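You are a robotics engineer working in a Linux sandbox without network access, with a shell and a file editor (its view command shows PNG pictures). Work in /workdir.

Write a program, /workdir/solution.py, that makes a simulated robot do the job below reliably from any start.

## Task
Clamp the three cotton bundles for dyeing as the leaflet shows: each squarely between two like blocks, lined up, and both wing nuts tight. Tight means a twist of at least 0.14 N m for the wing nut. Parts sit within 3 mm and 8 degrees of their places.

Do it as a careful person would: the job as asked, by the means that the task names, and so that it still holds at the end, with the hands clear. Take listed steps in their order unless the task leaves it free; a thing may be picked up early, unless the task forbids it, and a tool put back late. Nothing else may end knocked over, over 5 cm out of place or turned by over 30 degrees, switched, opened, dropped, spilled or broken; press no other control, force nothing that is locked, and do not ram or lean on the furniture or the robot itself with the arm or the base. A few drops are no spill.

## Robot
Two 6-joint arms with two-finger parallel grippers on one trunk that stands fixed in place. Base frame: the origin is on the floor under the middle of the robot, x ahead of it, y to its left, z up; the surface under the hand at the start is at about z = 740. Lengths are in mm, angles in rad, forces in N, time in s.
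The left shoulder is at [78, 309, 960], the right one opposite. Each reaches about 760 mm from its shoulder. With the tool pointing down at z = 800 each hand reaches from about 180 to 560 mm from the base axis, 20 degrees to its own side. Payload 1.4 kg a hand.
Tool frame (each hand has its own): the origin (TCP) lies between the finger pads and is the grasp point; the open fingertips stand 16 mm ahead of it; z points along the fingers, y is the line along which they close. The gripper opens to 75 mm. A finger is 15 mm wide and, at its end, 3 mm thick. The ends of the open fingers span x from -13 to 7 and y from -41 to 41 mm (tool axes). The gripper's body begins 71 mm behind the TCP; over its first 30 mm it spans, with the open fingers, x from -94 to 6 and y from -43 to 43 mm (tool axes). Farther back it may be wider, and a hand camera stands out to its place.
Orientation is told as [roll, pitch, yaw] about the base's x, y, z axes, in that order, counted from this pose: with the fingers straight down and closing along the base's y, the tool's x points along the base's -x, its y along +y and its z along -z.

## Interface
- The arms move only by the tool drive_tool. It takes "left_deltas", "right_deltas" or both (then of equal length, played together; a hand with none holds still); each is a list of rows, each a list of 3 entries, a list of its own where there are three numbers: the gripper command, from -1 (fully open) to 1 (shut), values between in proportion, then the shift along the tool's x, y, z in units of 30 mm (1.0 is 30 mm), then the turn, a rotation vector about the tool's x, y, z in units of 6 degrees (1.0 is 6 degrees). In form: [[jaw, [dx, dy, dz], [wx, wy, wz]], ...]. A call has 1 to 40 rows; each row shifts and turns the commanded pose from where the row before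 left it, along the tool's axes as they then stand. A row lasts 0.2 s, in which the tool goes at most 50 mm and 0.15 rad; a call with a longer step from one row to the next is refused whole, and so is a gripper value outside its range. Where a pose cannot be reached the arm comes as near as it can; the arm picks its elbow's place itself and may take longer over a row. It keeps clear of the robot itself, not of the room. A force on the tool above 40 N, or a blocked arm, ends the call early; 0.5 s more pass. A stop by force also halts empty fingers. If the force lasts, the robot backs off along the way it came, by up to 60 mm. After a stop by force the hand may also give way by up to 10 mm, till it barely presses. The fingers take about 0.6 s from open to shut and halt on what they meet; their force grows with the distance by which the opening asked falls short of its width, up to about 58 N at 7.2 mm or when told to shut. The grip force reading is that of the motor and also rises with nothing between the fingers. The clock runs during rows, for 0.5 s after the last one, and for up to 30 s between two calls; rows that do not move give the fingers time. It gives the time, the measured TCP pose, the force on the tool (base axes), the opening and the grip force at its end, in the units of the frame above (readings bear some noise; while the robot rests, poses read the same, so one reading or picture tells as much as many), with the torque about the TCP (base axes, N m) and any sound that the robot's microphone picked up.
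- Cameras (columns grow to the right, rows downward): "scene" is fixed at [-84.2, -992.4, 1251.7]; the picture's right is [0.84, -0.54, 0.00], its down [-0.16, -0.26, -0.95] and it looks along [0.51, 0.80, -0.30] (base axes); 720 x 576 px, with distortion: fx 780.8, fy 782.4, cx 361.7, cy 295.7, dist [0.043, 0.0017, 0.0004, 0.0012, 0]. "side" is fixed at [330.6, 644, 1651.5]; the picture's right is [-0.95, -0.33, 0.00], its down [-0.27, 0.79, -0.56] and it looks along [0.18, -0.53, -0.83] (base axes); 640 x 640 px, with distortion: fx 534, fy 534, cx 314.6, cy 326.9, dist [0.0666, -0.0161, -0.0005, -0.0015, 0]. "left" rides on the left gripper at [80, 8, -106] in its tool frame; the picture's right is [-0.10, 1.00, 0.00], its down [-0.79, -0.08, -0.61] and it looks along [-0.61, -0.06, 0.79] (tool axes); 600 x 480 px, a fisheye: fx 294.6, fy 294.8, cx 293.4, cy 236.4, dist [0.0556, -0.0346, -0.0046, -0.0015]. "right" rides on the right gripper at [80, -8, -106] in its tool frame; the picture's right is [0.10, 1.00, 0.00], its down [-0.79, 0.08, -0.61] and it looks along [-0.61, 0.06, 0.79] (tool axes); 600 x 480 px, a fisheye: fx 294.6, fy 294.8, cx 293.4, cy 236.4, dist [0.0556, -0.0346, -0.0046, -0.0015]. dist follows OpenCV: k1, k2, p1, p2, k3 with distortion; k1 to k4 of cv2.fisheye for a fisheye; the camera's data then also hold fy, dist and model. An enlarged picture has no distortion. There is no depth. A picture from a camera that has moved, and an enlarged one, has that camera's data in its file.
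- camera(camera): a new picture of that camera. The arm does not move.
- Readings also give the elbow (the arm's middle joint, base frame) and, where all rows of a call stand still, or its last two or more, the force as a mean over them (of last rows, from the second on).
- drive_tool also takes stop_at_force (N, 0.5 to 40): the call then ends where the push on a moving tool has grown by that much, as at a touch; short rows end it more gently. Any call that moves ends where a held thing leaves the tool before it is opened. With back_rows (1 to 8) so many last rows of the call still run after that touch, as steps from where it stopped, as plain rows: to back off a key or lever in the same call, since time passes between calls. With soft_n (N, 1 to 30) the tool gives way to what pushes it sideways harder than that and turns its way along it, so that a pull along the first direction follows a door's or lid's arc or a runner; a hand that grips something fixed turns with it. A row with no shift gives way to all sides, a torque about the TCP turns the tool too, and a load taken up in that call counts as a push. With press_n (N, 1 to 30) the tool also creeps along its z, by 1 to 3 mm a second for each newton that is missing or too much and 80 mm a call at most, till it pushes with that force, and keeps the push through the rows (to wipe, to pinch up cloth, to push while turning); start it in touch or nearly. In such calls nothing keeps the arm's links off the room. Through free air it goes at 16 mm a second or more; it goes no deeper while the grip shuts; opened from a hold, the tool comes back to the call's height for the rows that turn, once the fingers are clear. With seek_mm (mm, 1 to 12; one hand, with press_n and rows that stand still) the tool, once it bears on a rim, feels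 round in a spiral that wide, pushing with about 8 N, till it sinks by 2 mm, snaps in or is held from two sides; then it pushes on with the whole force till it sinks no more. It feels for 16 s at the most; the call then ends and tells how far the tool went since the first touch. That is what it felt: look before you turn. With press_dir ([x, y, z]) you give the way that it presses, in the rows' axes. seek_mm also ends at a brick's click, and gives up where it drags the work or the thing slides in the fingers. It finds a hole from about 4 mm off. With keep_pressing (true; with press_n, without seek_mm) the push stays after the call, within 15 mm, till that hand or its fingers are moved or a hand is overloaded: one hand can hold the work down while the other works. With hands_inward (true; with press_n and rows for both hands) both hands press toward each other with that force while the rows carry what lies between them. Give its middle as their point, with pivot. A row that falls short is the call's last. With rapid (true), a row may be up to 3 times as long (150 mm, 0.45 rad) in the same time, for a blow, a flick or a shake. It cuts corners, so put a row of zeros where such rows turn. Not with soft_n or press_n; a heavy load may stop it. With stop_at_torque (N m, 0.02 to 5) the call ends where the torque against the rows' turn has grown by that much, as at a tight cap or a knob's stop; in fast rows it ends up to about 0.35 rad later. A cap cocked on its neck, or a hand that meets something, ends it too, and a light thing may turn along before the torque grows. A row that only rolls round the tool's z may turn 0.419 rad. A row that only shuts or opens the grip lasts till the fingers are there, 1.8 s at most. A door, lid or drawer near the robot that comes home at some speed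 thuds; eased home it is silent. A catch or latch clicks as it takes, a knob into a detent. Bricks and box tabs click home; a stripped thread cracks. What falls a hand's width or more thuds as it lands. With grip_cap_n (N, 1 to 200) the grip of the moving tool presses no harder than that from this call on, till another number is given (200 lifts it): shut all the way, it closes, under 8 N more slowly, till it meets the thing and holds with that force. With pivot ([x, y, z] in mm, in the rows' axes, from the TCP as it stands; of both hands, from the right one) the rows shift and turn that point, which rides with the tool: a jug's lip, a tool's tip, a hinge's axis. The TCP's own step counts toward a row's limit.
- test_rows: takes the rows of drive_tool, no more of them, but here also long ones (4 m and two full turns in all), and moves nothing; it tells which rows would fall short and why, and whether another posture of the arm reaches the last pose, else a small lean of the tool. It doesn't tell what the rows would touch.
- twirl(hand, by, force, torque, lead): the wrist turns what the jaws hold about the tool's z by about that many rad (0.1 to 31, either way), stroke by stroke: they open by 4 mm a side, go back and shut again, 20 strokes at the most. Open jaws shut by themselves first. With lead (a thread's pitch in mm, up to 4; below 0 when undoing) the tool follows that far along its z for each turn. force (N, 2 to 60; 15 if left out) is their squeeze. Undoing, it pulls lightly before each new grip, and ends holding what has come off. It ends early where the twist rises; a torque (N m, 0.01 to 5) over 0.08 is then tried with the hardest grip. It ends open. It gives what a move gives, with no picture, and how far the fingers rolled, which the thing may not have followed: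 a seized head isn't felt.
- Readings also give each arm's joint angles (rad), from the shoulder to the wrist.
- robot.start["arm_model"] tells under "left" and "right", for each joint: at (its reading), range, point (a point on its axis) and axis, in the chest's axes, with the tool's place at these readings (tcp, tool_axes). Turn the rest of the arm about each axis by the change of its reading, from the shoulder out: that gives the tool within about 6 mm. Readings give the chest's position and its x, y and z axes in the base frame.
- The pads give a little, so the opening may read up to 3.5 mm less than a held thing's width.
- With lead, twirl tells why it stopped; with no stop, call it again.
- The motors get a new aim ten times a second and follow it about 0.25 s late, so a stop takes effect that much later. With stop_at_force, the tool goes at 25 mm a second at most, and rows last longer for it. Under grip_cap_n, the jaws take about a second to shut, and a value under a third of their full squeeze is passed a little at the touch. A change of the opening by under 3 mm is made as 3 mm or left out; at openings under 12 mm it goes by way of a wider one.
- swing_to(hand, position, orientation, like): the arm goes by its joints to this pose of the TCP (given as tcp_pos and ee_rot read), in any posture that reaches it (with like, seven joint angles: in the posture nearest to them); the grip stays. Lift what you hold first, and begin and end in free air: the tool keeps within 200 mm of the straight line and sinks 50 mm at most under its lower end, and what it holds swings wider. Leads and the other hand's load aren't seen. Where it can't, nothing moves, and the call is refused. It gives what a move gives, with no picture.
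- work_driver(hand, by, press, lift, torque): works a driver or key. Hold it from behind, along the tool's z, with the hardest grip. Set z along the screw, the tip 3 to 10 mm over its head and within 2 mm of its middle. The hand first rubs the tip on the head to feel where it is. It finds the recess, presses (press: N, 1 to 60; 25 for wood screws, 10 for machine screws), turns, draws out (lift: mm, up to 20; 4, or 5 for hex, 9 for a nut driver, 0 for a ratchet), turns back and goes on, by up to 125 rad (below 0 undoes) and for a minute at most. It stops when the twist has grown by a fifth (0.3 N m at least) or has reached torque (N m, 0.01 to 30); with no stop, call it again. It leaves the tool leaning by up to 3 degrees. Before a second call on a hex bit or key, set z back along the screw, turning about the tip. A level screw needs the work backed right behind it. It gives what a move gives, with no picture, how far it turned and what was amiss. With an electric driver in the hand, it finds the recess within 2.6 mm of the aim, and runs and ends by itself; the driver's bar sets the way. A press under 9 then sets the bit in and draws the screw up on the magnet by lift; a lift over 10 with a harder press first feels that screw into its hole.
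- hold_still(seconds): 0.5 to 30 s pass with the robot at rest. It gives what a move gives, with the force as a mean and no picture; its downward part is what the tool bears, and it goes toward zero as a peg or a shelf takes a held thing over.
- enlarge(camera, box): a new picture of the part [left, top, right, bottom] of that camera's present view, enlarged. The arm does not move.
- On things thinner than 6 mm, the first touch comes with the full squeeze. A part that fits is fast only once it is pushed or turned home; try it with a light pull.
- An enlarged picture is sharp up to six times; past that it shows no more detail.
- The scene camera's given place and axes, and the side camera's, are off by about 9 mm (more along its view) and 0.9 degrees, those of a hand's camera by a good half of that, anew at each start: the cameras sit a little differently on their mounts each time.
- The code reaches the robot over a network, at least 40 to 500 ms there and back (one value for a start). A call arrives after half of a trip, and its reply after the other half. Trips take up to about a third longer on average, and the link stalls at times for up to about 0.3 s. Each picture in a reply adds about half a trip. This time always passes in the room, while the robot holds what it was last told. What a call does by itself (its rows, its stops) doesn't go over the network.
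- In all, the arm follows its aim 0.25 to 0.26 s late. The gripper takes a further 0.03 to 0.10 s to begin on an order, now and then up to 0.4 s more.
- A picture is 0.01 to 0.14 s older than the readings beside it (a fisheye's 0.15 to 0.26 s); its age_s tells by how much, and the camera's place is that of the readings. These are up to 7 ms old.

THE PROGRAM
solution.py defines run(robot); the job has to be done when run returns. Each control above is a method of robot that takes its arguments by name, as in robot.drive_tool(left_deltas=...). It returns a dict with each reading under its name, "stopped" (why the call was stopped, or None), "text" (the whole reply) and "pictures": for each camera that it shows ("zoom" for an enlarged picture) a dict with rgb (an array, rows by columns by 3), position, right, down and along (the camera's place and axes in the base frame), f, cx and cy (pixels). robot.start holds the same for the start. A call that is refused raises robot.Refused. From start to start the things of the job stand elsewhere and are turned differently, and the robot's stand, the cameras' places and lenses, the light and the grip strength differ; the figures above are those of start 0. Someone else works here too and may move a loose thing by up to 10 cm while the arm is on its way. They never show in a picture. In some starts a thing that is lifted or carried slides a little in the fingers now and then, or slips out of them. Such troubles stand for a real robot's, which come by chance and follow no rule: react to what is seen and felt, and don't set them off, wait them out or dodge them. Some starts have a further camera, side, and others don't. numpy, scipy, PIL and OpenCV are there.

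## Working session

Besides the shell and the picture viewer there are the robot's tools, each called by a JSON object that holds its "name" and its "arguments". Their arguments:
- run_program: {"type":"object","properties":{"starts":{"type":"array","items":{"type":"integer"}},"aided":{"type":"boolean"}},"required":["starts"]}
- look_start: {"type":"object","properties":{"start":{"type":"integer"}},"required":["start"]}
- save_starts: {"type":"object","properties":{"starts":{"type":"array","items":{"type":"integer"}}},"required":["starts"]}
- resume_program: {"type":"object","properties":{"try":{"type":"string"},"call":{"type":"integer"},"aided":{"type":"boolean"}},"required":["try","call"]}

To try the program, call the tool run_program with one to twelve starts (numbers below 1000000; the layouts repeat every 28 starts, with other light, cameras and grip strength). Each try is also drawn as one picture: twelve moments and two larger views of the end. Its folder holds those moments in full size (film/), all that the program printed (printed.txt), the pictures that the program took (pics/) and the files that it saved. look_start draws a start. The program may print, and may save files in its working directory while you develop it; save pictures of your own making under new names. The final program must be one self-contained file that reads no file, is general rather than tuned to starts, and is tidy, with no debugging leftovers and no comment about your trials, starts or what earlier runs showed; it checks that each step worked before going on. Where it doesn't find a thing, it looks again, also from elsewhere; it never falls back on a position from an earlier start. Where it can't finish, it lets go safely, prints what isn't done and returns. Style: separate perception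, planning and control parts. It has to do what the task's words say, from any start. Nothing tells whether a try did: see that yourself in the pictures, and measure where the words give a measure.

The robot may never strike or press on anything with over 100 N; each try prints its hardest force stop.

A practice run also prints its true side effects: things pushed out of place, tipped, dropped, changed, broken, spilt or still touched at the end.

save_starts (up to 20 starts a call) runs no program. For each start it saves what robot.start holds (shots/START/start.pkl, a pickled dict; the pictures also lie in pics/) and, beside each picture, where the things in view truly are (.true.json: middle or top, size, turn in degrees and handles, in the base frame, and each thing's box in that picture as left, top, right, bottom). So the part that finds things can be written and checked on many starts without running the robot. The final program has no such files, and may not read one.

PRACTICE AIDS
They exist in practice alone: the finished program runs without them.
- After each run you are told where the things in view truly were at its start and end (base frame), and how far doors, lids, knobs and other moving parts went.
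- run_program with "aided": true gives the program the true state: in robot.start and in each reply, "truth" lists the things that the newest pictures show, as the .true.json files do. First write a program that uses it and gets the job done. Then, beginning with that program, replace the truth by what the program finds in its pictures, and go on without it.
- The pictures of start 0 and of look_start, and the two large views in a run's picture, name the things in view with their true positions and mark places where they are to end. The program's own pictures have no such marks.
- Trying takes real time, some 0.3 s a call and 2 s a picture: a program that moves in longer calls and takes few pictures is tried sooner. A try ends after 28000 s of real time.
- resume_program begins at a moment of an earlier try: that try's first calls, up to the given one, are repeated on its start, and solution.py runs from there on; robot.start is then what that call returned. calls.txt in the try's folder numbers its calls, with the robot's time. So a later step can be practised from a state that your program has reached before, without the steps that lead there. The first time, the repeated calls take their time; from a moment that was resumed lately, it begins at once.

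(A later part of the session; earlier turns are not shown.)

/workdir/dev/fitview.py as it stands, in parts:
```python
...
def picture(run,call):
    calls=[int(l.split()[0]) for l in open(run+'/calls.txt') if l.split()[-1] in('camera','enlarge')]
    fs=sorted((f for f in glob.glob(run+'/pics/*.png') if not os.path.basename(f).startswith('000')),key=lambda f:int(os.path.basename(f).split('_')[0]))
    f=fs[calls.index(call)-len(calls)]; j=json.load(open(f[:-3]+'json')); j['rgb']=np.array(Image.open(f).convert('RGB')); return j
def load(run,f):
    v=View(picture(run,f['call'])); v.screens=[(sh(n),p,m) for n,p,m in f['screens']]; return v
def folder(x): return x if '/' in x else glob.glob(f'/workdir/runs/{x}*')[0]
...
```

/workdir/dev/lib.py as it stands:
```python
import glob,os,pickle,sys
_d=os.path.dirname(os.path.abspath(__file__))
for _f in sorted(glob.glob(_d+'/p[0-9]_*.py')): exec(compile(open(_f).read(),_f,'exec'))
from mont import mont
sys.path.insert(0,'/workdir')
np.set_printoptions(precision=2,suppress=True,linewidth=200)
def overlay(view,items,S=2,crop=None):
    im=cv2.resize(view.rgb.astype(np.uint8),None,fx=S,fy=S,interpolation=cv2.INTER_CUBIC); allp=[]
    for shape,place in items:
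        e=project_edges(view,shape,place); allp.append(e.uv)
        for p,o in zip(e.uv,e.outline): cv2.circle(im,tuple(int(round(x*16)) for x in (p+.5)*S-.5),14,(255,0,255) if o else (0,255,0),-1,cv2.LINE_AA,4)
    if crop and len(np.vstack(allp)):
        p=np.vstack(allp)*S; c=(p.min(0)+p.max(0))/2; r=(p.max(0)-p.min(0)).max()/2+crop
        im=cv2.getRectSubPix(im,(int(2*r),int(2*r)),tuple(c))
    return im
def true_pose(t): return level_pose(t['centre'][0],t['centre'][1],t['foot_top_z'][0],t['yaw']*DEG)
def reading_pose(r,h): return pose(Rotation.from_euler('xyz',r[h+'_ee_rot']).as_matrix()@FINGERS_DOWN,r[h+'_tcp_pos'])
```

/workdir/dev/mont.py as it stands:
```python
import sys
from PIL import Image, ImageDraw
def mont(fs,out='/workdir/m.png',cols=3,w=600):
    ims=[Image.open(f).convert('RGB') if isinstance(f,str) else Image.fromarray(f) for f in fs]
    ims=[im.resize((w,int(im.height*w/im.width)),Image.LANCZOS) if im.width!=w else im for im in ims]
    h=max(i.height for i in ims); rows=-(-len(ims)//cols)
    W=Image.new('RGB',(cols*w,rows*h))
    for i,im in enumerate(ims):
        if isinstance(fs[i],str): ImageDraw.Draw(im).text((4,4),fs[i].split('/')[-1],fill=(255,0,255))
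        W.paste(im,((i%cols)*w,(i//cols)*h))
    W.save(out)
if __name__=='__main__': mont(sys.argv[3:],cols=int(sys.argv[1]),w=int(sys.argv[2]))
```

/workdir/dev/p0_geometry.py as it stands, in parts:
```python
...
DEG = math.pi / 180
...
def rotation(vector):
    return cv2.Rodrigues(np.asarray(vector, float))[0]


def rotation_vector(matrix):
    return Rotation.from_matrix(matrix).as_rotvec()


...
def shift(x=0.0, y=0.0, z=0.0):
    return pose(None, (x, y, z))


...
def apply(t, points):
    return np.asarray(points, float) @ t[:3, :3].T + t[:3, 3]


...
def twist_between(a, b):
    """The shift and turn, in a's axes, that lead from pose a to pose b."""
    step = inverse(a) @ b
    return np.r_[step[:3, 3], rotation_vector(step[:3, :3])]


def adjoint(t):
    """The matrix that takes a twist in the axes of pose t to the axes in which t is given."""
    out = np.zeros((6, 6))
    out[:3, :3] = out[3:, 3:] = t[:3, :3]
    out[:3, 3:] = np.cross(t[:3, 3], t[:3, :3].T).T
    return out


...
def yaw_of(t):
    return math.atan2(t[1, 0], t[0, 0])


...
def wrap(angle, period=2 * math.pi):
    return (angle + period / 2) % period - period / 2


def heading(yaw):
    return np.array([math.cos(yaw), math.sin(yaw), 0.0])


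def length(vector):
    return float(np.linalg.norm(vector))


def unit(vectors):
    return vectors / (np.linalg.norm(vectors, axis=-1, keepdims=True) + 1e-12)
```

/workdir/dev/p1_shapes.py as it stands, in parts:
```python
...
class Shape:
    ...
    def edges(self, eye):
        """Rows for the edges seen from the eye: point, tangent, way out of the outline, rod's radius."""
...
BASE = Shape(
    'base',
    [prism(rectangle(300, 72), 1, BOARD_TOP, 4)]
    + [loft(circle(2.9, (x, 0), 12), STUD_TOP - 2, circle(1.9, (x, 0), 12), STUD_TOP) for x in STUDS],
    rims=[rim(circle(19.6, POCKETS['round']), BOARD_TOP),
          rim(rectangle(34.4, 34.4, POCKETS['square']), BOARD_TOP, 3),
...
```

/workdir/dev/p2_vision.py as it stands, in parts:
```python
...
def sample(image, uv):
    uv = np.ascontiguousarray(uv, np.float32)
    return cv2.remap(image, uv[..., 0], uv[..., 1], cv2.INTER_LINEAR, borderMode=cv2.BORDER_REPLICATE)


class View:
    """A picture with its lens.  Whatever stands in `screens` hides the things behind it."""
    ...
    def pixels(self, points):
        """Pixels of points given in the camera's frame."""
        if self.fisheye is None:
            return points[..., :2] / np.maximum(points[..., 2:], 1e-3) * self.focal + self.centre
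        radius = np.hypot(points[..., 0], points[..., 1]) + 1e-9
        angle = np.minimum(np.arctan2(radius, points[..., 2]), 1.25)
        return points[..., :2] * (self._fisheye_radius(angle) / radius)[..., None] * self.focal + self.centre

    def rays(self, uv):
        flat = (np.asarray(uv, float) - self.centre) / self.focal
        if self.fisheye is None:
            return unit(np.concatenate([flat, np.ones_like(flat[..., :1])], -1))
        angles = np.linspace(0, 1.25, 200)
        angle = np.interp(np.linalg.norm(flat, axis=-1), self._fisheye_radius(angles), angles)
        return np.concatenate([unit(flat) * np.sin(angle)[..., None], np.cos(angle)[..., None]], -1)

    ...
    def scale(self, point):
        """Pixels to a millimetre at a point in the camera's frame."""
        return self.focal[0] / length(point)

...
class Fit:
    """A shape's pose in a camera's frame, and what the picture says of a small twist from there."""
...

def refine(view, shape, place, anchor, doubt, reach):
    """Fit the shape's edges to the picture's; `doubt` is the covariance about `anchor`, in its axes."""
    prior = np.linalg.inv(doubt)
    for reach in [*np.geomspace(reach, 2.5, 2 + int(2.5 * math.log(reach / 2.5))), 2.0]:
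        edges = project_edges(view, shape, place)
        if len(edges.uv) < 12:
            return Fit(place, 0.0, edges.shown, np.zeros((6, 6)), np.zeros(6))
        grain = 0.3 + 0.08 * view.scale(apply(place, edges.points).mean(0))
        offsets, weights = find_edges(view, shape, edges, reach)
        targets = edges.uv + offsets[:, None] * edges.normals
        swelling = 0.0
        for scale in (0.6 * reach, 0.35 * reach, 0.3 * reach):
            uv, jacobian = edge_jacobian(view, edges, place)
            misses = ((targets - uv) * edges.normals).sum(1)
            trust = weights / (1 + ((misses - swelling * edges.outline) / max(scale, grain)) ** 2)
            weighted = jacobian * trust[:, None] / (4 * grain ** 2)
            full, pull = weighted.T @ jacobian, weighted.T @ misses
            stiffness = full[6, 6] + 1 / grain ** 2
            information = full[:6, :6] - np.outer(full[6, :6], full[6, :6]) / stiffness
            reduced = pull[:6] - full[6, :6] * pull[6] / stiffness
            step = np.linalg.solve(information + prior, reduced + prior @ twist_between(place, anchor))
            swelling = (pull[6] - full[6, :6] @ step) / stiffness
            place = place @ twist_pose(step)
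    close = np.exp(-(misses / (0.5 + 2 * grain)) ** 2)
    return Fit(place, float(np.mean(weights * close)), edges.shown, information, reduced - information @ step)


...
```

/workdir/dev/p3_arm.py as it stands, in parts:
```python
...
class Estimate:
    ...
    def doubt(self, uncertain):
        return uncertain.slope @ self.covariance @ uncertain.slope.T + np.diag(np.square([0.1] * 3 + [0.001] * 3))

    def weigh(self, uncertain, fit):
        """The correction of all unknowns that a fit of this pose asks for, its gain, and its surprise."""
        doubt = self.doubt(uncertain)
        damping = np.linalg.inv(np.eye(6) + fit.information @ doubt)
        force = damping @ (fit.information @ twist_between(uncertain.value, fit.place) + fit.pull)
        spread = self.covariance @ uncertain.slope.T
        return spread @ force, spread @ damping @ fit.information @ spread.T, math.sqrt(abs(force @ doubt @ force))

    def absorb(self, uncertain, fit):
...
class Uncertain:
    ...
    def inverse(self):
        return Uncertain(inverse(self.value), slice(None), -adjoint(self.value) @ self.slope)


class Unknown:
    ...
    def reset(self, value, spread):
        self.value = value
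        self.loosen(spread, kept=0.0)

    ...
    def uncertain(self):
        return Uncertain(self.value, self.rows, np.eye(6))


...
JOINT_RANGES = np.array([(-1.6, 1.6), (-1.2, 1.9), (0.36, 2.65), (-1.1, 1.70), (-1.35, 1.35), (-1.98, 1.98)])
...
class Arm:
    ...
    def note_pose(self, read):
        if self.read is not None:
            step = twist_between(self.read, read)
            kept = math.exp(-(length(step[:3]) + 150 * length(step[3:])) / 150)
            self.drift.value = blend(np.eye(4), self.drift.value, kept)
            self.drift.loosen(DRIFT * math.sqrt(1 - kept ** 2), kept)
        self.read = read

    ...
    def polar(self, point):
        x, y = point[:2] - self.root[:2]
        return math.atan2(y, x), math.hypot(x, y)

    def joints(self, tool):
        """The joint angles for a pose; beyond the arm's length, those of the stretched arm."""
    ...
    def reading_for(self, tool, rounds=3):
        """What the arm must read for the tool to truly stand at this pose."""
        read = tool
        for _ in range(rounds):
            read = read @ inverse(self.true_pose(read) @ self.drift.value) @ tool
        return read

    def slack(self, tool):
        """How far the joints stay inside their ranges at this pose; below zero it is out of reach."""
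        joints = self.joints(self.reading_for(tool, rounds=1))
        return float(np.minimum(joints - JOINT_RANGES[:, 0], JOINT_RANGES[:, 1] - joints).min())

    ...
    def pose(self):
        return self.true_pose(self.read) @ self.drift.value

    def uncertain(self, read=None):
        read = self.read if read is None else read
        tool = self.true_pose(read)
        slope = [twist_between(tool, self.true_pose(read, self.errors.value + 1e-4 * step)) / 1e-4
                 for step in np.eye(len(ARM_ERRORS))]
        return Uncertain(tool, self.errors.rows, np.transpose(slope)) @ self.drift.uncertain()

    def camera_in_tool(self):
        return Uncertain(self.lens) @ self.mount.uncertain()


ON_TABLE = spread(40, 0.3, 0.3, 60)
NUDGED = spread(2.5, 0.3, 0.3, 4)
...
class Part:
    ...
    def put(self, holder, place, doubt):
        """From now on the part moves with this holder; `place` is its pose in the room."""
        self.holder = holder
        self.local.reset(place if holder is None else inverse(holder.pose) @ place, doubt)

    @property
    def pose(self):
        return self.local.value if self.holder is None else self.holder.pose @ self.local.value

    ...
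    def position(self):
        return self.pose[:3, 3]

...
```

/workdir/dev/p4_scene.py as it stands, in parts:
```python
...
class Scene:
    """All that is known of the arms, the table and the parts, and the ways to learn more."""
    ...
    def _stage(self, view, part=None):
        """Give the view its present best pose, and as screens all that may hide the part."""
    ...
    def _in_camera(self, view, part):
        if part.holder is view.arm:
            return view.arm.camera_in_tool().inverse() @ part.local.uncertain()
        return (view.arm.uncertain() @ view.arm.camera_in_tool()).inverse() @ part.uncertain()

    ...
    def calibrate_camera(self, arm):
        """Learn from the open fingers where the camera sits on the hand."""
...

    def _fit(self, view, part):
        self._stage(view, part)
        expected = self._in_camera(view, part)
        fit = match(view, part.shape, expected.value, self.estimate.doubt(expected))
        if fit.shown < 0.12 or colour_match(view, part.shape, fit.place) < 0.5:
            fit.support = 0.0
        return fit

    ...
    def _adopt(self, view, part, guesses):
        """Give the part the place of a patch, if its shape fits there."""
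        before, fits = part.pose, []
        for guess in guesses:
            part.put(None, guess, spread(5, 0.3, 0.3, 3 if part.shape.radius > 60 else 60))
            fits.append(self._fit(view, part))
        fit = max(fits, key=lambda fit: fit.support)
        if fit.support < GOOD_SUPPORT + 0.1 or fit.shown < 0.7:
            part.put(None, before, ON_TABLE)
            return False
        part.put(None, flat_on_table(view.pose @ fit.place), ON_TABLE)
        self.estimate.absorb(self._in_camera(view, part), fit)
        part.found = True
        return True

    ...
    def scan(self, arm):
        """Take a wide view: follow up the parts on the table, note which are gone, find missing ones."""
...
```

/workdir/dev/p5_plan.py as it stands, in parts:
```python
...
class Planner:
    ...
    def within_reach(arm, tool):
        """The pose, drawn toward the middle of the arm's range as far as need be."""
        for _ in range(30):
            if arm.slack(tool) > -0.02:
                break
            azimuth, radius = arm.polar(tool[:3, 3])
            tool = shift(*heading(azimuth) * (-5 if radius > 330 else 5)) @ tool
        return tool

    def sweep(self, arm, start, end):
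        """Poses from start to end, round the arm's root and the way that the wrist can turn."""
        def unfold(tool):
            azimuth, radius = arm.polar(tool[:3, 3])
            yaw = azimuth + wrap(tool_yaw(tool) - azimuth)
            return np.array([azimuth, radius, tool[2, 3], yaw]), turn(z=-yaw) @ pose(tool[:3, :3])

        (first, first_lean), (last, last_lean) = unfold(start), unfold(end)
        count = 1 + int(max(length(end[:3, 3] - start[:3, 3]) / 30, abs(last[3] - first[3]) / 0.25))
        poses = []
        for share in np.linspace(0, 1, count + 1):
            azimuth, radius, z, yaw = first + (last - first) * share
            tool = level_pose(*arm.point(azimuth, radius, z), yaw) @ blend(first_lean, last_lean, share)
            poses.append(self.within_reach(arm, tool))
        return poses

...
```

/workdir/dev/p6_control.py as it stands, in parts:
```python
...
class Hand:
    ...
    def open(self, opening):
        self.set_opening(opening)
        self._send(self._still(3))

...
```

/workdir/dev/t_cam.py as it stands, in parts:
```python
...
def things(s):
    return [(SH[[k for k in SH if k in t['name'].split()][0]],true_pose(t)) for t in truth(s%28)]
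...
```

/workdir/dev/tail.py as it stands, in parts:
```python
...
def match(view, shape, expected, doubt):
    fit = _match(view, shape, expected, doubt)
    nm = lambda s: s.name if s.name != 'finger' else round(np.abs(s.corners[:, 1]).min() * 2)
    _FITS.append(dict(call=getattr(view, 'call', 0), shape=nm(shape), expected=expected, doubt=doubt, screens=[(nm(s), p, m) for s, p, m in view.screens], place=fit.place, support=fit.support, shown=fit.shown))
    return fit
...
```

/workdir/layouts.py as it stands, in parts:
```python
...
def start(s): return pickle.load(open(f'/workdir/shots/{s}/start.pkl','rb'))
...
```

```bash
cd /workdir/dev; export OMP_NUM_THREADS=1 OPENBLAS_NUM_THREADS=1; python - <<'E'
s=open('p2_vision.py').read()
s=s.replace("""    close = np.exp(-(misses / (0.5 + 2 * grain)) ** 2)
    return Fit(place, float(np.mean(weights * close)), edges.shown, information, reduced - information @ step)
""","""    close = np.exp(-((misses - swelling * edges.outline) / (0.5 + 2 * grain)) ** 2)
    damping = np.linalg.inv(np.eye(6) + information @ shared_error(view, edges, place, grain))
    return Fit(place, float(np.mean(weights * close)), edges.shown,
               damping @ information, damping @ (reduced - information @ step))
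""")
s=s.replace("""def refine(view, shape""","""def shared_error(view, edges, place, grain):
    \"\"\"The covariance of the error that blur and glare give to a fit, however many points it has.\"\"\"
    middle = edges.points.mean(0)
    sight = middle - inverse(place)[:3, 3]
    angle = 2.5 * grain / np.ptp(edges.uv, axis=0).max()
    covariance = np.diag([(0.7 * grain / view.scale(sight)) ** 2] * 3 + [angle ** 2] * 3)
    covariance[:3, :3] += np.outer(sight, sight) * angle ** 2
    return adjoint(shift(*middle)) @ covariance @ adjoint(shift(*middle)).T


def refine(view, shape""")
open('p2_vision.py','w').write(s)
s=open('p3_arm.py').read()
s=s.replace("""        damping = np.linalg.inv(np.eye(6) + fit.information @ doubt)
        force = damping @ (fit.information @ twist_between(uncertain.value, fit.place) + fit.pull)
        spread = self.covariance @ uncertain.slope.T
        return spread @ force, spread @ damping @ fit.information @ spread.T, math.sqrt(abs(force @ doubt @ force))
""","""        axes = np.kron(np.eye(2), uncertain.value[:3, :3].T @ fit.place[:3, :3])
        information = axes @ fit.information @ axes.T
        damping = np.linalg.inv(np.eye(6) + information @ doubt)
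        force = damping @ (information @ twist_between(uncertain.value, fit.place) + axes @ fit.pull)
        spread = self.covariance @ uncertain.slope.T
        return spread @ force, spread @ damping @ information @ spread.T, math.sqrt(abs(force @ doubt @ force))
""")
s=s.replace("""        self.local.reset(place if holder is None else inverse(holder.pose) @ place, doubt)
""","""        self.local.reset(place if holder is None else inverse(holder.pose) @ place,
                         np.r_[doubt[:5], min(doubt[5], self.shape.symmetry / 4)])
""")
open('p3_arm.py','w').write(s)
E
cat > t_replay.py <<'E'
from t_cam import *
import lib
class Fake:
    def __init__(s,run):
        s.run=run; s.calls=[(int(l.split()[0]),l.split()[-1]) for l in open(run+'/calls.txt')]; s.n=int(run.split('start')[-1])
        s.pics={c:picture(run,c) for c,k in s.calls if k in('camera','enlarge')}
        from layouts import start
        s.start=dict(start(s.n%28)); st=pickle.load(open(sorted(glob.glob(run+'/state_*'))[-1],'rb')); s.st=st
        s.start['pictures']={k:dict(v,rgb=np.zeros((480,600,3))) for k,v in st['lenses'].items()}
    def camera(s,camera): return {'pictures':{camera:s.pics[s.at]}}
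    def enlarge(s,camera,box):
        w=View(s.pics[s.at]); mid=w.rays([(box[0]+box[2])/2,(box[1]+box[3])/2])
        for c,p in s.pics.items():
            if 'model' not in p and np.allclose(p['position'],s.pics[s.at]['position'],atol=.3) and (np.abs(View(p).pixels(mid)-300)<120).all() and (p['f']>1000)==(box[2]-box[0]<170): return {'pictures':{'zoom':p}}
        cs=w.rays([(box[0],box[1]),(box[2],box[3]),(box[0],box[3]),(box[2],box[1])]); cs=cs[:,:2]/cs[:,2:]; f=600/np.ptp(cs,axis=0).max(); c=300-f*(cs.min(0)+cs.max(0))/2
        uv=np.stack(np.meshgrid(np.arange(600),np.arange(600)),-1); r=np.dstack([(uv-c)/f,np.ones((600,600))])
        p={k:v for k,v in s.pics[s.at].items() if k not in('model','dist','fy')}; p.update(rgb=sample(w.rgb,w.pixels(r)),f=f,cx=c[0],cy=c[1]); return {'pictures':{'zoom':p}}
def gauge(sc,TH):
    P=[p for p in sc.parts if p.found]; Q=[min((t for s_,t in TH if s_ is p.shape),key=lambda t:length(t[:3,3]-p.position)) for p in P]
    a=np.array([p.position[:2] for p in P]); b=np.array([q[:2,3] for q in Q]); A=(a-a.mean(0))@[1,1j]; B=(b-b.mean(0))@[1,1j]; k=(A*B.conj()).sum()/(abs(B)**2).sum()
    return 'shift %s yaw %.1f scale %+.1f%% resid %s'%((a-b).mean(0).round(),np.angle(k)/DEG,100*(abs(k)-1),np.sort(abs(A-B*k/abs(k)))[::-1][:4].round(1))
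if __name__=='__main__':
  V='-v' in sys.argv
  for run in [a for a in sys.argv[1:] if a!='-v']:
    run=folder(run); r=Fake(run); sc=Scene(r); TH=things(r.n); done=set(); fails=[]
    for a,x in zip(sc.arms,r.st['arms']): a.lens=x[1]; a.read=None; a.note_pose(x[0])
    of=sc._fit
    def _fit(view,part):
        f=of(view,part)
        if V: print('   ',part.shape.name,'%.2f'%f.support,'%.2f'%f.shown,'surprise %.1f'%sc.estimate.weigh(sc._in_camera(view,part),f)[2])
        if f.support<.6: fails.append('%s@%d:%.2f'%(part.shape.name,r.at,f.support))
        return f
    sc._fit=_fit
    for c,k in r.calls:
        if k!='camera': continue
        r.at=c; a=sc.arms[0 if r.pics[c]['position'][1]>0 else 1]
        if a not in done: sc.calibrate_camera(a); done.add(a)
        sc.scan(a)
        if V and sum(p.found for p in sc.parts)>2: print(c,gauge(sc,TH))
    print(r.n,gauge(sc,TH),'missing',[p.shape.name for p in sc.parts if not p.found],'base flip' if abs(wrap(yaw_of(sc.base.pose)-yaw_of([t for s_,t in TH if s_ is BASE][0])))>1 else '',*fails)
    if V: [print(a.errors.value[:12]/DEG,a.errors.value[12:]) for a in sc.arms]
E
python t_replay.py 009_start0 009_start12 009_start26
```

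```text
0 shift [-8. -4.] yaw -0.3 scale -1.5% resid [10.8  8.2  7.7  5.4] missing ['nut']  base@2:0.59 nut@4:0.31 bar@8:0.00 nut@8:0.28 nut@14:0.34 nut@16:0.37 nut@22:0.40
12 shift [-4. -3.] yaw -0.0 scale -0.4% resid [5.3 4.7 4.5 4.5] missing ['nut']  nut@4:0.44 nut@14:0.31
26 shift [-14. -14.] yaw 2.5 scale -3.4% resid [18.9 18.9 16.4 15. ] missing []  bar@6:0.56
```

```bash
cd /workdir/dev; export OMP_NUM_THREADS=1 OPENBLAS_NUM_THREADS=1; python t_replay.py 009_start26 -v; python t_cam.py 009_start26; cd ..; python dev/mont.py 4 480 $(ls runs/009_start26/pics/*_left.png runs/009_start26/pics/*_right.png | grep -v 000_)
```

```text
    round 0.86 1.00 surprise 1.9
    round 0.91 1.00 surprise 2.9
    square 0.95 1.00 surprise 1.2
    square 0.92 0.49 surprise 1.6
    triangle 0.88 0.75 surprise 1.1
    triangle 0.93 1.00 surprise 0.9
2 shift [-35. -22.] yaw 1.5 scale -7.7% resid [10.2  6.7  6.6  4.6]
    square 0.96 1.00 surprise 1.2
    round 0.91 1.00 surprise 1.3
    triangle 0.96 1.00 surprise 1.0
    round 0.90 1.00 surprise 3.7
    triangle 0.86 0.70 surprise 0.8
    square 0.95 1.00 surprise 0.6
4 shift [-39. -28.] yaw 0.2 scale -7.8% resid [11.1  9.   9.   7.8]
    square 0.97 1.00 surprise 1.1
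    round 0.92 1.00 surprise 0.6
    triangle 0.95 1.00 surprise 0.7
    round 0.94 1.00 surprise 2.1
    triangle 0.85 0.90 surprise 0.9
    bar 0.56 0.74 surprise 4.3
    base 0.72 0.73 surprise 8.5
    base 0.79 0.71 surprise 8.7
6 shift [-27. -17.] yaw 1.0 scale -3.6% resid [8.6 6.7 5.7 5.4]
    square 0.93 1.00 surprise 0.6
    round 0.92 1.00 surprise 0.6
    triangle 0.93 1.00 surprise 0.2
    round 0.92 1.00 surprise 1.9
    triangle 0.89 0.96 surprise 0.5
8 shift [-28. -22.] yaw 0.4 scale -3.6% resid [8.5 6.9 5.7 5.4]
    square 0.90 1.00 surprise 0.3
    round 0.91 1.00 surprise 0.5
    triangle 0.94 1.00 surprise 0.2
    round 0.93 1.00 surprise 1.4
    triangle 0.90 1.00 surprise 0.2
10 shift [-27. -24.] yaw 0.2 scale -3.6% resid [8.4 6.9 5.6 5.3]
    bundle 0.88 0.94 surprise 0.6
    bundle 0.88 1.00 surprise 0.7
    nut 0.80 1.00 surprise 1.9
12 shift [-20. -15.] yaw 2.0 scale -4.2% resid [24.2 20.1 18.  16.1]
    bundle 0.82 1.00 surprise 2.3
    bundle 0.90 1.00 surprise 0.9
    nut 0.80 1.00 surprise 1.6
15 shift [-18. -13.] yaw 2.0 scale -4.2% resid [22.3 21.2 19.4 17.3]
    bundle 0.87 1.00 surprise 1.1
    bundle 0.82 1.00 surprise 1.2
    bar 0.95 0.83 surprise 3.5
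18 shift [-14. -14.] yaw 2.4 scale -3.3% resid [18.9 18.7 16.2 15.1]
20 shift [-14. -14.] yaw 2.4 scale -3.3% resid [18.9 18.7 16.2 15.1]
    bundle 0.95 0.43 surprise 0.6
22 shift [-14. -14.] yaw 2.5 scale -3.4% resid [18.9 18.9 16.4 15. ]
26 shift [-14. -14.] yaw 2.5 scale -3.4% resid [18.9 18.9 16.4 15. ] missing []  bar@6:0.56
[-0.25 -0.88 -0.94  0.67  1.07 -0.29  1.01 -0.93 -0.01 -0.01  0.    0.03] [-9.93 -9.19 -9.9 ]
[ 0.02 -0.06 -0.15 -1.57 -0.76 -0.78  0.69 -0.19  0.57  0.03 -0.01 -0.04] [-7.49  1.72  4.8 ]
2 [ 142.1  503.5 1138.8] true-read [-10.41  -6.36  -5.92] [ 3.39 -3.44  0.72] bas:0.86/+0.0% rou:0.91/-0.5% rou:0.94/+0.5% squ:0.89/-2.4% tri:0.88/-0.2% tri:0.94/-0.1%
4 [ 169.5  539.  1136.3] true-read [-10.82  -5.29  -6.06] [ 3.39 -3.42  0.44] bas:0.80/-0.4% rou:0.93/-0.4% rou:0.91/-0.3% squ:0.89/-1.8% tri:0.95/+0.1% tri:0.96/-0.2%
6 [ 175.1  546.8 1135.4] true-read [-11.4   -2.08  -9.2 ] [ 3.21 -3.79 -0.02] bas:0.81/-0.8% rou:0.94/-0.5% rou:0.93/-0.2% squ:0.92/-2.1% tri:0.96/-0.1%
8 [ 180.5  552.6 1133.5] true-read [-10.39  -1.12  -8.26] [ 3.06 -3.6  -0.02] bas:0.79/-0.6% rou:0.93/-0.4% rou:0.91/-0.4% squ:0.94/-2.6% tri:0.95/-0.1%
10 [ 187.1  560.1 1131.7] true-read [-7.56  2.46 -8.67] [ 2.64 -3.23 -0.19] bas:0.78/-0.3% rou:0.91/-0.2% rou:0.93/-0.2% squ:0.91/-2.1% squ:0.98/-0.3% tri:0.94/+0.1%
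12 [ 186.6  -69.9 1089.1] true-read [ 6.53 -9.66 15.74] [ 3.8   0.66 -0.99] bun:0.87/-0.4% bun:0.92/-1.4%
15 [ 267.9 -213.5 1021.8] true-read [-6.49  8.6   4.8 ] [-0.62 -1.87 -0.65] bun:0.90/-0.6% bun:0.78/-0.7% bar:0.94/+0.3%
18 [ 386.  -155.7  973.5] true-read [-8.9   7.36  3.62] [-0.37 -1.93 -0.84] bas:0.84/-0.1% bun:0.83/-0.7% bun:0.87/-1.3% bar:0.96/+1.8%
22 [ 245.3 -391.7 1020.1] true-read [-1.72 -1.88 -0.08] [-0.36 -0.75 -0.67] 
```

View /workdir/m.png

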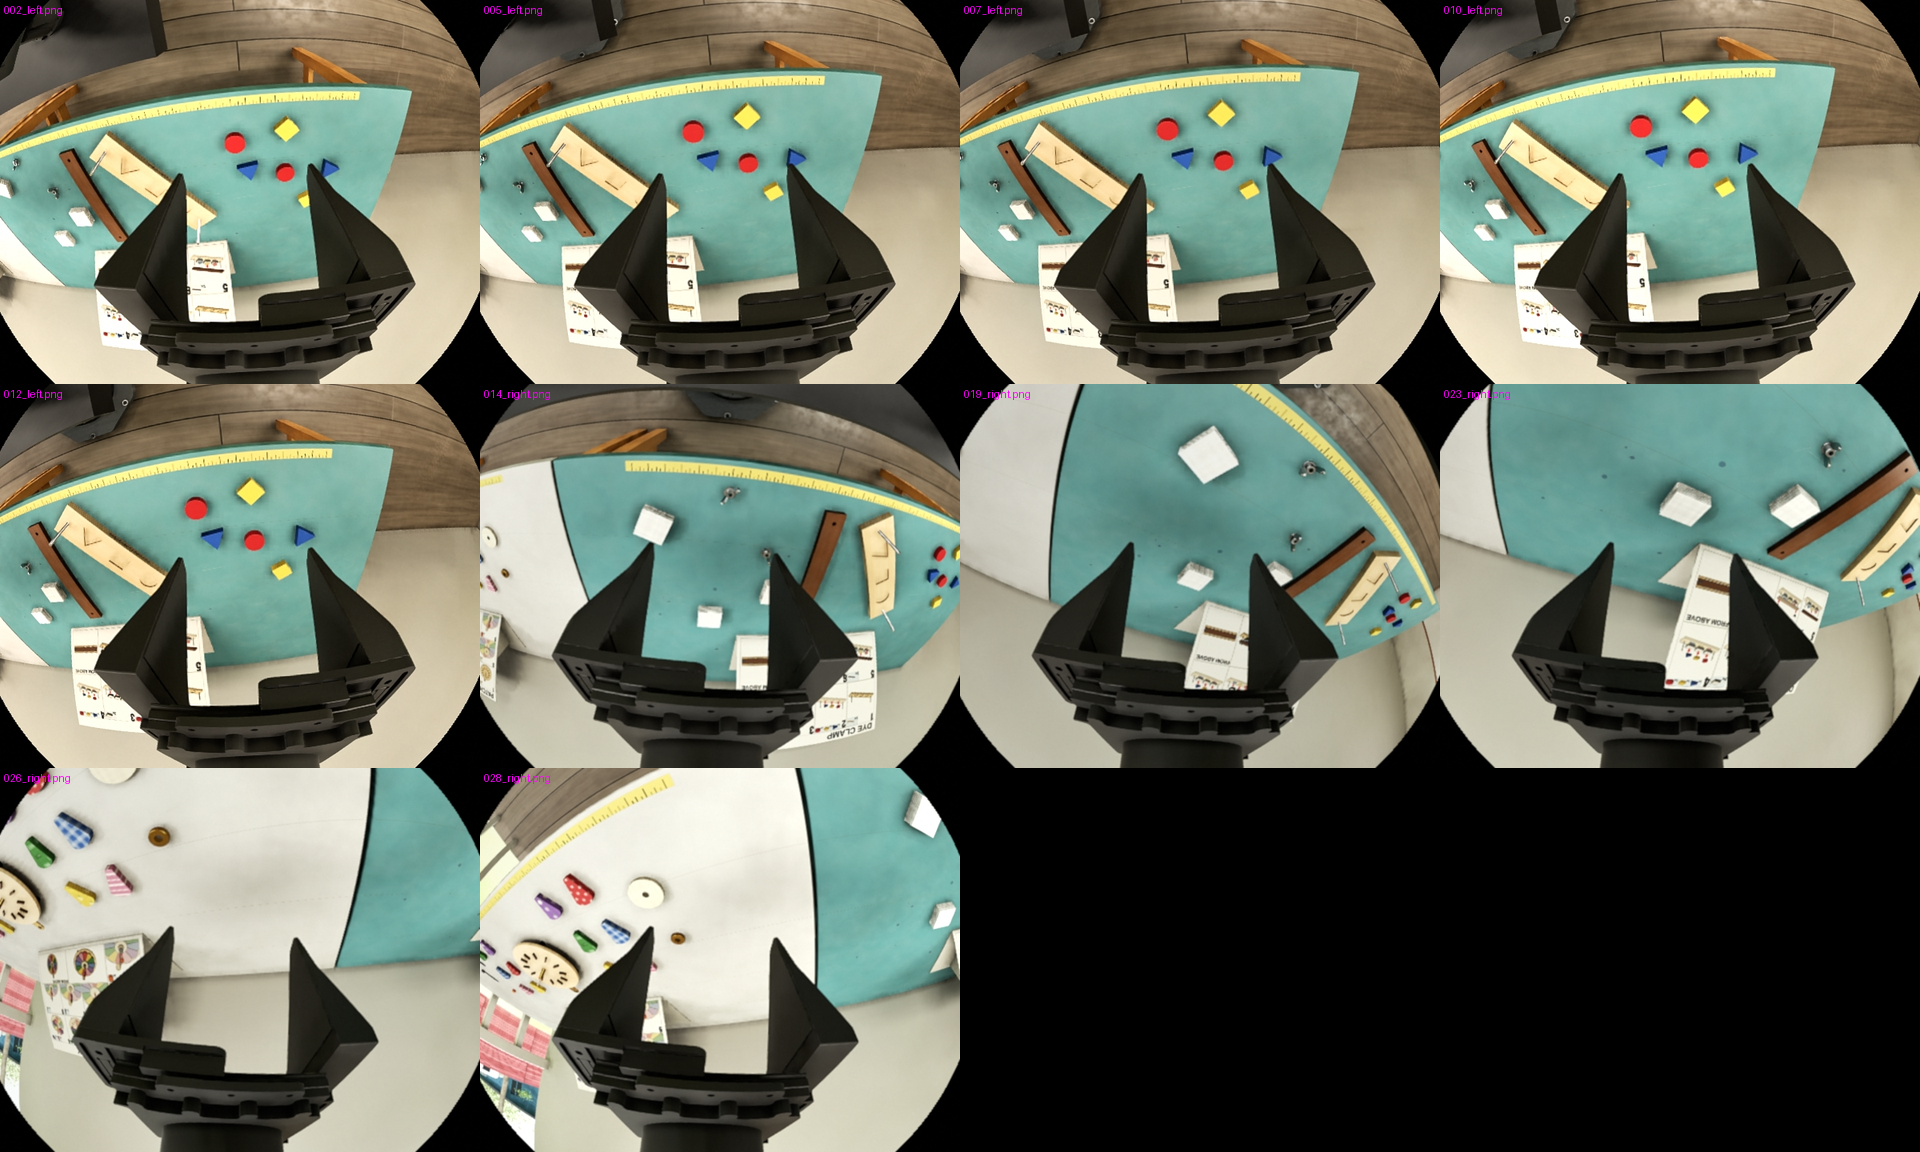

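```bash
cd /workdir; grep drive runs/009_start26/log.txt | cut -c1-250; cd dev; python - <<'E'
from t_plan import *
for s in range(28):
    st=start(s); sc=Scene(type('R',(),{'start':st})())
    print(s,[(np.round(a.read[:3,3]),round(a.slack(a.pose),2)) for a in sc.arms])
E
```

```text
[3 7s] drive_tool left 23  [249.7, 533.6, 1029.4] F [-0.5, -1.8, -0.4] T [-0.01, 0.02, -0.02] w 74.9 0.0  left hand out of reach, approached as far as the arm can: row 2 (row 2: joint 4 at its end (1 is at the shoulder); short by 24.0 mm and 0.0 rad)
[5 10s] drive_tool left 28  [256.1, 541.9, 1028.8] F [-0.8, -1.6, -0.9] T [0.01, 0.0, 0.01] w 74.9 0.0  left hand out of reach, approached as far as the arm can: row 1 (row 1: joint 4 at its end (1 is at the shoulder); short by 20.0 mm and 0.0 rad) l
[7 14s] drive_tool left 18  [261.9, 548.8, 1027.5] F [-2.3, -0.6, -0.8] T [0.03, 0.0, -0.01] w 74.9 0.1  left hand out of reach, approached as far as the arm can: row 1 (row 1: joint 4 at its end (1 is at the shoulder); short by 21.0 mm and 0.0 rad) 
[9 17s] drive_tool left 14  [268.7, 556.6, 1025.4] F [-2.8, -2.4, -1.5] T [0.0, -0.03, -0.01] w 74.9 0.0  left hand out of reach, approached as far as the arm can: row 1 (row 1: joint 4 at its end (1 is at the shoulder); short by 11.0 mm and 0.0 rad)
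[14 26s] drive_tool right 13  [357.6, -163.6, 936.9] F [-0.39, 0.39, 0.56] T [0.0, -0.01, 0.0] w 74.9 0.1  right joints allow a turn about the tool's z of: [2.094, -2.094]
[17 33s] drive_tool right 13  [489.1, -100.8, 909.3] F [0.76, 0.4, 0.58] T [0.01, -0.01, 0.02] w 74.9 0.1  right joints allow a turn about the tool's z of: [2.094, -2.094]
[19 41s] drive_tool right 21  [501.9, -461.7, 912.6] F [0.88, -0.24, 0.74] T [-0.02, 0.02, 0.04] w 74.9 0.0  right joints allow a turn about the tool's z of: [2.094, -2.094]
[21 45s] drive_tool right 14  [342.0, -426.0, 936.3] F [0.83, -0.24, 0.63] T [0.03, 0.01, -0.04] w 74.9 0.0  right joints allow a turn about the tool's z of: [2.094, -2.094]
0 [(array([280., 434., 982.]), 0.14), (array([ 327., -221.,  984.]), 0.11)]
1 [(array([308., 378., 984.]), 0.12), (array([ 324., -341.,  984.]), 0.11)]
2 [(array([283., 430., 981.]), 0.14), (array([ 327., -222., 1008.]), 0.02)]
3 [(array([245., 479., 983.]), 0.14), (array([ 315., -111.,  984.]), 0.08)]
4 [(array([267., 454., 982.]), 0.13), (array([ 295., -157.,  984.]), 0.12)]
5 [(array([290., 418., 982.]), 0.13), (array([ 316., -236.,  984.]), 0.12)]
6 [(array([266., 459., 983.]), 0.13), (array([ 305., -137.,  984.]), 0.11)]
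7 [(array([255., 466., 982.]), 0.13), (array([ 313., -118.,  984.]), 0.09)]
8 [(array([ 305.,  384., 1004.]), 0.04), (array([ 318., -364.,  984.]), 0.12)]
9 [(array([257., 467., 983.]), 0.13), (array([ 258.,  -91., 1029.]), -0.07)]
10 [(array([247., 482., 984.]), 0.13), (array([ 317., -106.,  984.]), 0.08)]
11 [(array([280., 437., 983.]), 0.13), (array([ 291., -164.,  984.]), 0.12)]
12 [(array([291., 416., 985.]), 0.13), (array([ 308., -246.,  984.]), 0.13)]
13 [(array([227., 501., 983.]), 0.13), (array([261., -80., 984.]), 0.1)]
14 [(array([279., 436., 981.]), 0.14), (array([ 286., -173., 1032.]), -0.07)]
15 [(array([285., 425., 982.]), 0.14), (array([ 311., -243.,  984.]), 0.12)]
16 [(array([284., 427., 980.]), 0.14), (array([ 289., -167.,  983.]), 0.13)]
17 [(array([ 255.,  471., 1024.]), -0.03), (array([262., -78., 983.]), 0.11)]
18 [(array([283., 431., 981.]), 0.13), (array([ 294., -160., 1008.]), 0.03)]
19 [(array([283., 434., 983.]), 0.13), (array([ 323., -228.,  984.]), 0.12)]
20 [(array([301., 394., 982.]), 0.13), (array([ 298., -258.,  984.]), 0.13)]
21 [(array([256., 469., 983.]), 0.13), (array([262., -77., 984.]), 0.1)]
22 [(array([340., 200., 984.]), 0.1), (array([ 303., -143.,  984.]), 0.11)]
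23 [(array([272., 443., 983.]), 0.13), (array([ 289., -166.,  984.]), 0.12)]
24 [(array([282., 427., 981.]), 0.14), (array([ 316., -236.,  984.]), 0.12)]
25 [(array([289., 417., 981.]), 0.14), (array([ 305., -251.,  984.]), 0.13)]
26 [(array([ 222.,  498., 1032.]), -0.06), (array([267., -61., 984.]), 0.09)]
27 [(array([279., 435., 982.]), 0.13), (array([ 324., -225.,  984.]), 0.12)]
```

```bash
cd /workdir/dev; export OMP_NUM_THREADS=1 OPENBLAS_NUM_THREADS=1; python - <<'E'
s=open('p3_arm.py').read()
s=s.replace("ON_TABLE = spread(40, 0.3, 0.3, 60)","ON_TABLE = spread(1000, 0.3, 0.3, 60)")
open('p3_arm.py','w').write(s)
s=open('p4_scene.py').read()
s=s.replace("""    def _fit(self, view, part):
        self._stage(view, part)
        expected = self._in_camera(view, part)
        fit = match(view, part.shape, expected.value, self.estimate.doubt(expected))
""","""    def _fit(self, view, part, known=np.zeros((6, 6))):
        self._stage(view, part)
        expected = self._in_camera(view, part)
        doubt = np.linalg.inv(np.linalg.inv(self.estimate.doubt(expected)) + known)
        fit = match(view, part.shape, expected.value, doubt)
""")
s=s.replace("""            part.put(None, guess, spread(5, 0.3, 0.3, 3 if part.shape.radius > 60 else 60))
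            fits.append(self._fit(view, part))
""","""            part.put(None, guess, ON_TABLE)
            sight = unit(apply(inverse(guess), view.pose[:3, 3]))
            known = np.diag([0, 0, 0, 0, 0, (3 * DEG) ** -2 if part.shape.radius > 60 else 0.0])
            known[:3, :3] = (np.eye(3) - np.outer(sight, sight)) / 4 ** 2
            fits.append(self._fit(view, part, known))
""")
open('p4_scene.py','w').write(s)
s=open('p5_plan.py').read()
a=s.index("        \"\"\"The pose, drawn toward"); b=s.index("    def sweep")
s=s[:a]+"""        \"\"\"The pose, drawn in or raised forward as far as the elbow and the wrist need it.\"\"\"
        for _ in range(40):
            elbow, wrist = arm.joints(arm.reading_for(tool, rounds=1))[2:4]
            azimuth = arm.polar(tool[:3, 3])[0]
            if elbow < JOINT_RANGES[2, 0] - 0.03:
                tool = shift(*-4 * heading(azimuth)) @ tool
            elif wrist > JOINT_RANGES[3, 1]:
                tool = pose(rotation(1.5 * DEG * heading(azimuth - math.pi / 2)) @ tool[:3, :3], tool[:3, 3])
            else:
                break
        return tool

"""+s[b:]
open('p5_plan.py','w').write(s)
E
python t_replay.py 009_start0 009_start12 009_start26
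```

```text
Traceback (most recent call last):
  File "/workdir/dev/t_replay.py", line 38, in <module>
    sc.scan(a)
    ~~~~~~~^^^
  File "/workdir/dev/p4_scene.py", line 175, in scan
    self.discover(view)
    ~~~~~~~~~~~~~^^^^^^
  File "/workdir/dev/p4_scene.py", line 148, in discover
    if self._adopt(source, part, [place, place @ turn(z=math.pi)] if shape is BASE else [place]):
       ~~~~~~~~~~~^^^^^^^^^^^^^^^^^^^^^^^^^^^^^^^^^^^^^^^^^^^^^^^^^^^^^^^^^^^^^^^^^^^^^^^^^^^^^^
  File "/workdir/dev/p4_scene.py", line 117, in _adopt
    fits.append(self._fit(view, part, known))
                ~~~~~~~~~^^^^^^^^^^^^^^^^^^^
TypeError: _fit() takes 2 positional arguments but 3 were given
```

```bash
cd /workdir/dev; export OMP_NUM_THREADS=1 OPENBLAS_NUM_THREADS=1; sed -i 's/def _fit(view,part):/def _fit(view,part,*k):/; s/f=of(view,part)/f=of(view,part,*k)/' t_replay.py; python t_replay.py 009_start0 009_start12 009_start26;  python t_replay.py 009_start0 -v | grep -v '^    '
```

```text
0 shift [-8. -5.] yaw -0.1 scale -1.5% resid [10.9  8.3  7.6  5.4] missing ['nut']  base@2:0.59 nut@4:0.30 bar@8:0.00 nut@8:0.29 nut@14:0.35 nut@16:0.38 nut@22:0.40
12 shift [-4. -4.] yaw 0.0 scale -0.7% resid [7.3 6.  5.  4.7] missing ['nut']  nut@4:0.45 nut@14:0.28
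26 shift [-6. -3.] yaw 1.4 scale -0.4% resid [7.3 6.6 6.5 5.1] missing []  base@4:0.48 base@4:0.46 bar@6:0.57 base@6:0.49 base@6:0.46
2 shift [-16.  -7.] yaw 0.9 scale -3.3% resid [6.9 6.8 5.6 5.4]
4 shift [-9. -1.] yaw 1.5 scale -1.3% resid [9.3 6.6 4.7 4. ]
8 shift [-6. -0.] yaw 0.9 scale -1.2% resid [8.7 8.2 6.  4.3]
10 shift [-5. -1.] yaw 0.2 scale -1.2% resid [8.9 8.  5.4 3.7]
12 shift [-5. -1.] yaw 0.6 scale -1.3% resid [9.  8.  4.8 4.2]
14 shift [-15.  -7.] yaw -0.3 scale -1.7% resid [22.2  8.1  6.7  6.6]
16 shift [-11.  -7.] yaw -0.4 scale -1.3% resid [13.   8.6  6.7  5.8]
18 shift [-9. -4.] yaw -0.2 scale -1.5% resid [12.1  8.7  7.6  5.5]
20 shift [-9. -4.] yaw -0.0 scale -1.5% resid [11.2  8.7  7.6  5.4]
22 shift [-8. -5.] yaw -0.1 scale -1.5% resid [10.9  8.3  7.6  5.4]
0 shift [-8. -5.] yaw -0.1 scale -1.5% resid [10.9  8.3  7.6  5.4] missing ['nut']  base@2:0.59 nut@4:0.30 bar@8:0.00 nut@8:0.29 nut@14:0.35 nut@16:0.38 nut@22:0.40
[-0.05  0.07  0.09 -2.53 -0.62 -0.66  0.39  0.09  1.77  0.01  0.    0.02] [-9.25 -2.01  5.75]
[ 0.21 -0.04  1.15  0.51  0.14  1.21  0.13  1.17  1.62 -0.    0.05  0.06] [15.76  2.64  6.91]
```

```bash
cd /workdir/dev; export OMP_NUM_THREADS=1 OPENBLAS_NUM_THREADS=1; python - <<'E'
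s=open('t_replay.py').read()
s=s.replace("""        if V and sum(p.found for p in sc.parts)>2: print(c,gauge(sc,TH))""","""        if V and sum(p.found for p in sc.parts)>2:
            print(c,gauge(sc,TH)); C=a.pose@a.camera_in_tool().value; v=View(r.pics[c]); print('  cam est-read',C[:3,3]-v.pose[:3,3],rotation_vector(C[:3,:3]@v.pose[:3,:3].T)/DEG, 'sd',np.sqrt(np.diag(sc.estimate.covariance))[a.errors.rows][:6]/DEG)""")
s=s.replace("""    if V: [print(a.errors""","""    if V: print([(p.shape.name,(p.position-min((t for s_,t in TH if s_ is p.shape),key=lambda t:length(t[:3,3]-p.position))[:3,3]).round().tolist()) for p in sc.parts if p.found])
    if V: [print(a.errors""")
open('t_replay.py','w').write(s)
E
python t_replay.py 009_start0 -v
```

```text
    round 0.81 1.00 surprise 0.6
    round 0.88 1.00 surprise 0.5
    square 0.83 1.00 surprise 1.6
    square 0.84 1.00 surprise 0.6
    triangle 0.91 1.00 surprise 2.1
    base 0.65 0.95 surprise 3.2
    base 0.59 0.95 surprise 3.0
2 shift [-16.  -7.] yaw 0.9 scale -3.3% resid [6.9 6.8 5.6 5.4]
  cam est-read [-6.9   3.78 -6.62] [-0.08 -1.13 -0.32] sd [0.59 0.91 0.95 1.59 0.57 4.99]
    base 0.86 1.00 surprise 2.4
    round 0.86 1.00 surprise 0.7
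    triangle 0.89 1.00 surprise 0.2
    bundle 0.81 0.85 surprise 1.0
    bundle 0.75 0.72 surprise 0.4
    nut 0.68 1.00 surprise 1.8
    nut 0.30 1.00 surprise 1.6
4 shift [-9. -1.] yaw 1.5 scale -1.3% resid [9.3 6.6 4.7 4. ]
  cam est-read [-6.67 -0.15  0.25] [-1.16 -0.85  0.85] sd [0.58 0.67 0.95 1.43 0.41 0.72]
    base 0.82 0.46 surprise 1.9
    bundle 0.83 1.00 surprise 1.1
    triangle 0.89 1.00 surprise 2.2
    bundle 0.78 1.00 surprise 0.6
    bundle 0.67 1.00 surprise 0.3
    bar 0.00 0.95 surprise 3.9
    nut 0.29 0.89 surprise 1.1
8 shift [-6. -0.] yaw 0.9 scale -1.2% resid [8.7 8.2 6.  4.3]
  cam est-read [-5.27  0.63 -0.57] [-0.47 -0.56  0.58] sd [0.58 0.64 0.94 1.39 0.35 0.55]
    round 0.86 1.00 surprise 2.0
    square 0.88 1.00 surprise 0.8
    triangle 0.83 1.00 surprise 2.0
10 shift [-5. -1.] yaw 0.2 scale -1.2% resid [8.9 8.  5.4 3.7]
  cam est-read [-7.19  3.31  0.96] [-0.2  -0.53 -0.38] sd [0.53 0.6  0.94 1.35 0.34 0.45]
    square 0.83 1.00 surprise 1.4
    round 0.85 1.00 surprise 1.6
    triangle 0.89 1.00 surprise 0.8
    round 0.88 1.00 surprise 1.1
    square 0.79 1.00 surprise 0.5
    base 0.79 0.81 surprise 1.9
    triangle 0.80 1.00 surprise 1.5
12 shift [-5. -1.] yaw 0.6 scale -1.3% resid [9.  8.  4.8 4.2]
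  cam est-read [-8.86  1.18 -0.36] [ 0.12 -1.46 -0.04] sd [0.51 0.56 0.92 1.28 0.31 0.43]
    bundle 0.86 1.00 surprise 2.0
    bundle 0.94 0.30 surprise 1.7
    bar 0.67 0.70 surprise 4.1
    nut 0.35 1.00 surprise 2.1
14 shift [-15.  -7.] yaw -0.3 scale -1.7% resid [22.2  8.1  6.7  6.6]
  cam est-read [22.2  -1.54 13.08] [-3.1   5.73  1.12] sd [0.57 0.89 0.95 1.55 0.74 1.02]
    bundle 0.80 1.00 surprise 2.8
    bundle 0.87 1.00 surprise 5.4
    bundle 0.83 1.00 surprise 1.7
    bar 0.84 0.86 surprise 5.2
    nut 0.38 1.00 surprise 2.0
16 shift [-11.  -7.] yaw -0.4 scale -1.3% resid [13.   8.6  6.7  5.8]
  cam est-read [13.88 -4.5   4.22] [-3.12  4.06  0.51] sd [0.53 0.87 0.94 1.47 0.55 0.77]
    bundle 0.90 0.95 surprise 2.0
    bundle 0.91 1.00 surprise 1.8
    bar 0.85 1.00 surprise 2.5
    bundle 0.77 0.81 surprise 1.0
    base 0.88 1.00 surprise 4.4
18 shift [-9. -4.] yaw -0.2 scale -1.5% resid [12.1  8.7  7.6  5.5]
  cam est-read [  5.28 -10.54  -2.15] [-1.98  3.32  0.68] sd [0.43 0.8  0.93 1.34 0.36 0.54]
    bundle 0.92 1.00 surprise 2.6
    bar 0.96 0.55 surprise 2.7
20 shift [-9. -4.] yaw -0.0 scale -1.5% resid [11.2  8.7  7.6  5.4]
  cam est-read [-0.08 -1.37 -1.36] [0.6  4.26 1.46] sd [0.4  0.68 0.92 1.3  0.33 0.45]
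    bundle 0.93 1.00 surprise 1.2
    bundle 0.88 0.85 surprise 3.4
    nut 0.40 0.72 surprise 1.8
22 shift [-8. -5.] yaw -0.1 scale -1.5% resid [10.9  8.3  7.6  5.4]
  cam est-read [ 2.11  1.75 -1.45] [0.19 3.33 0.98] sd [0.39 0.63 0.92 1.3  0.32 0.43]
0 shift [-8. -5.] yaw -0.1 scale -1.5% resid [10.9  8.3  7.6  5.4] missing ['nut']  base@2:0.59 nut@4:0.30 bar@8:0.00 nut@8:0.29 nut@14:0.35 nut@16:0.38 nut@22:0.40
[('round', [-5.0, -6.0, 0.0]), ('square', [-3.0, -6.0, 0.0]), ('triangle', [-9.0, -8.0, -0.0]), ('round', [-8.0, -8.0, -0.0]), ('square', [-9.0, -9.0, 0.0]), ('triangle', [-15.0, -8.0, -0.0]), ('bundle', [-7.0, -2.0, 0.0]), ('bundle', [-9.0, -4.0, -0.0]), ('bundle', [-9.0, 4.0, -0.0]), ('bar', [-17.0, 3.0, 1.0]), ('base', [-6.0, -5.0, -0.0]), ('nut', [-4.0, -6.0, -0.0])]
[-0.05  0.07  0.09 -2.53 -0.62 -0.66  0.39  0.09  1.77  0.01  0.    0.02] [-9.25 -2.01  5.75]
[ 0.21 -0.04  1.15  0.51  0.14  1.21  0.13  1.17  1.62 -0.    0.05  0.06] [15.76  2.64  6.91]
```

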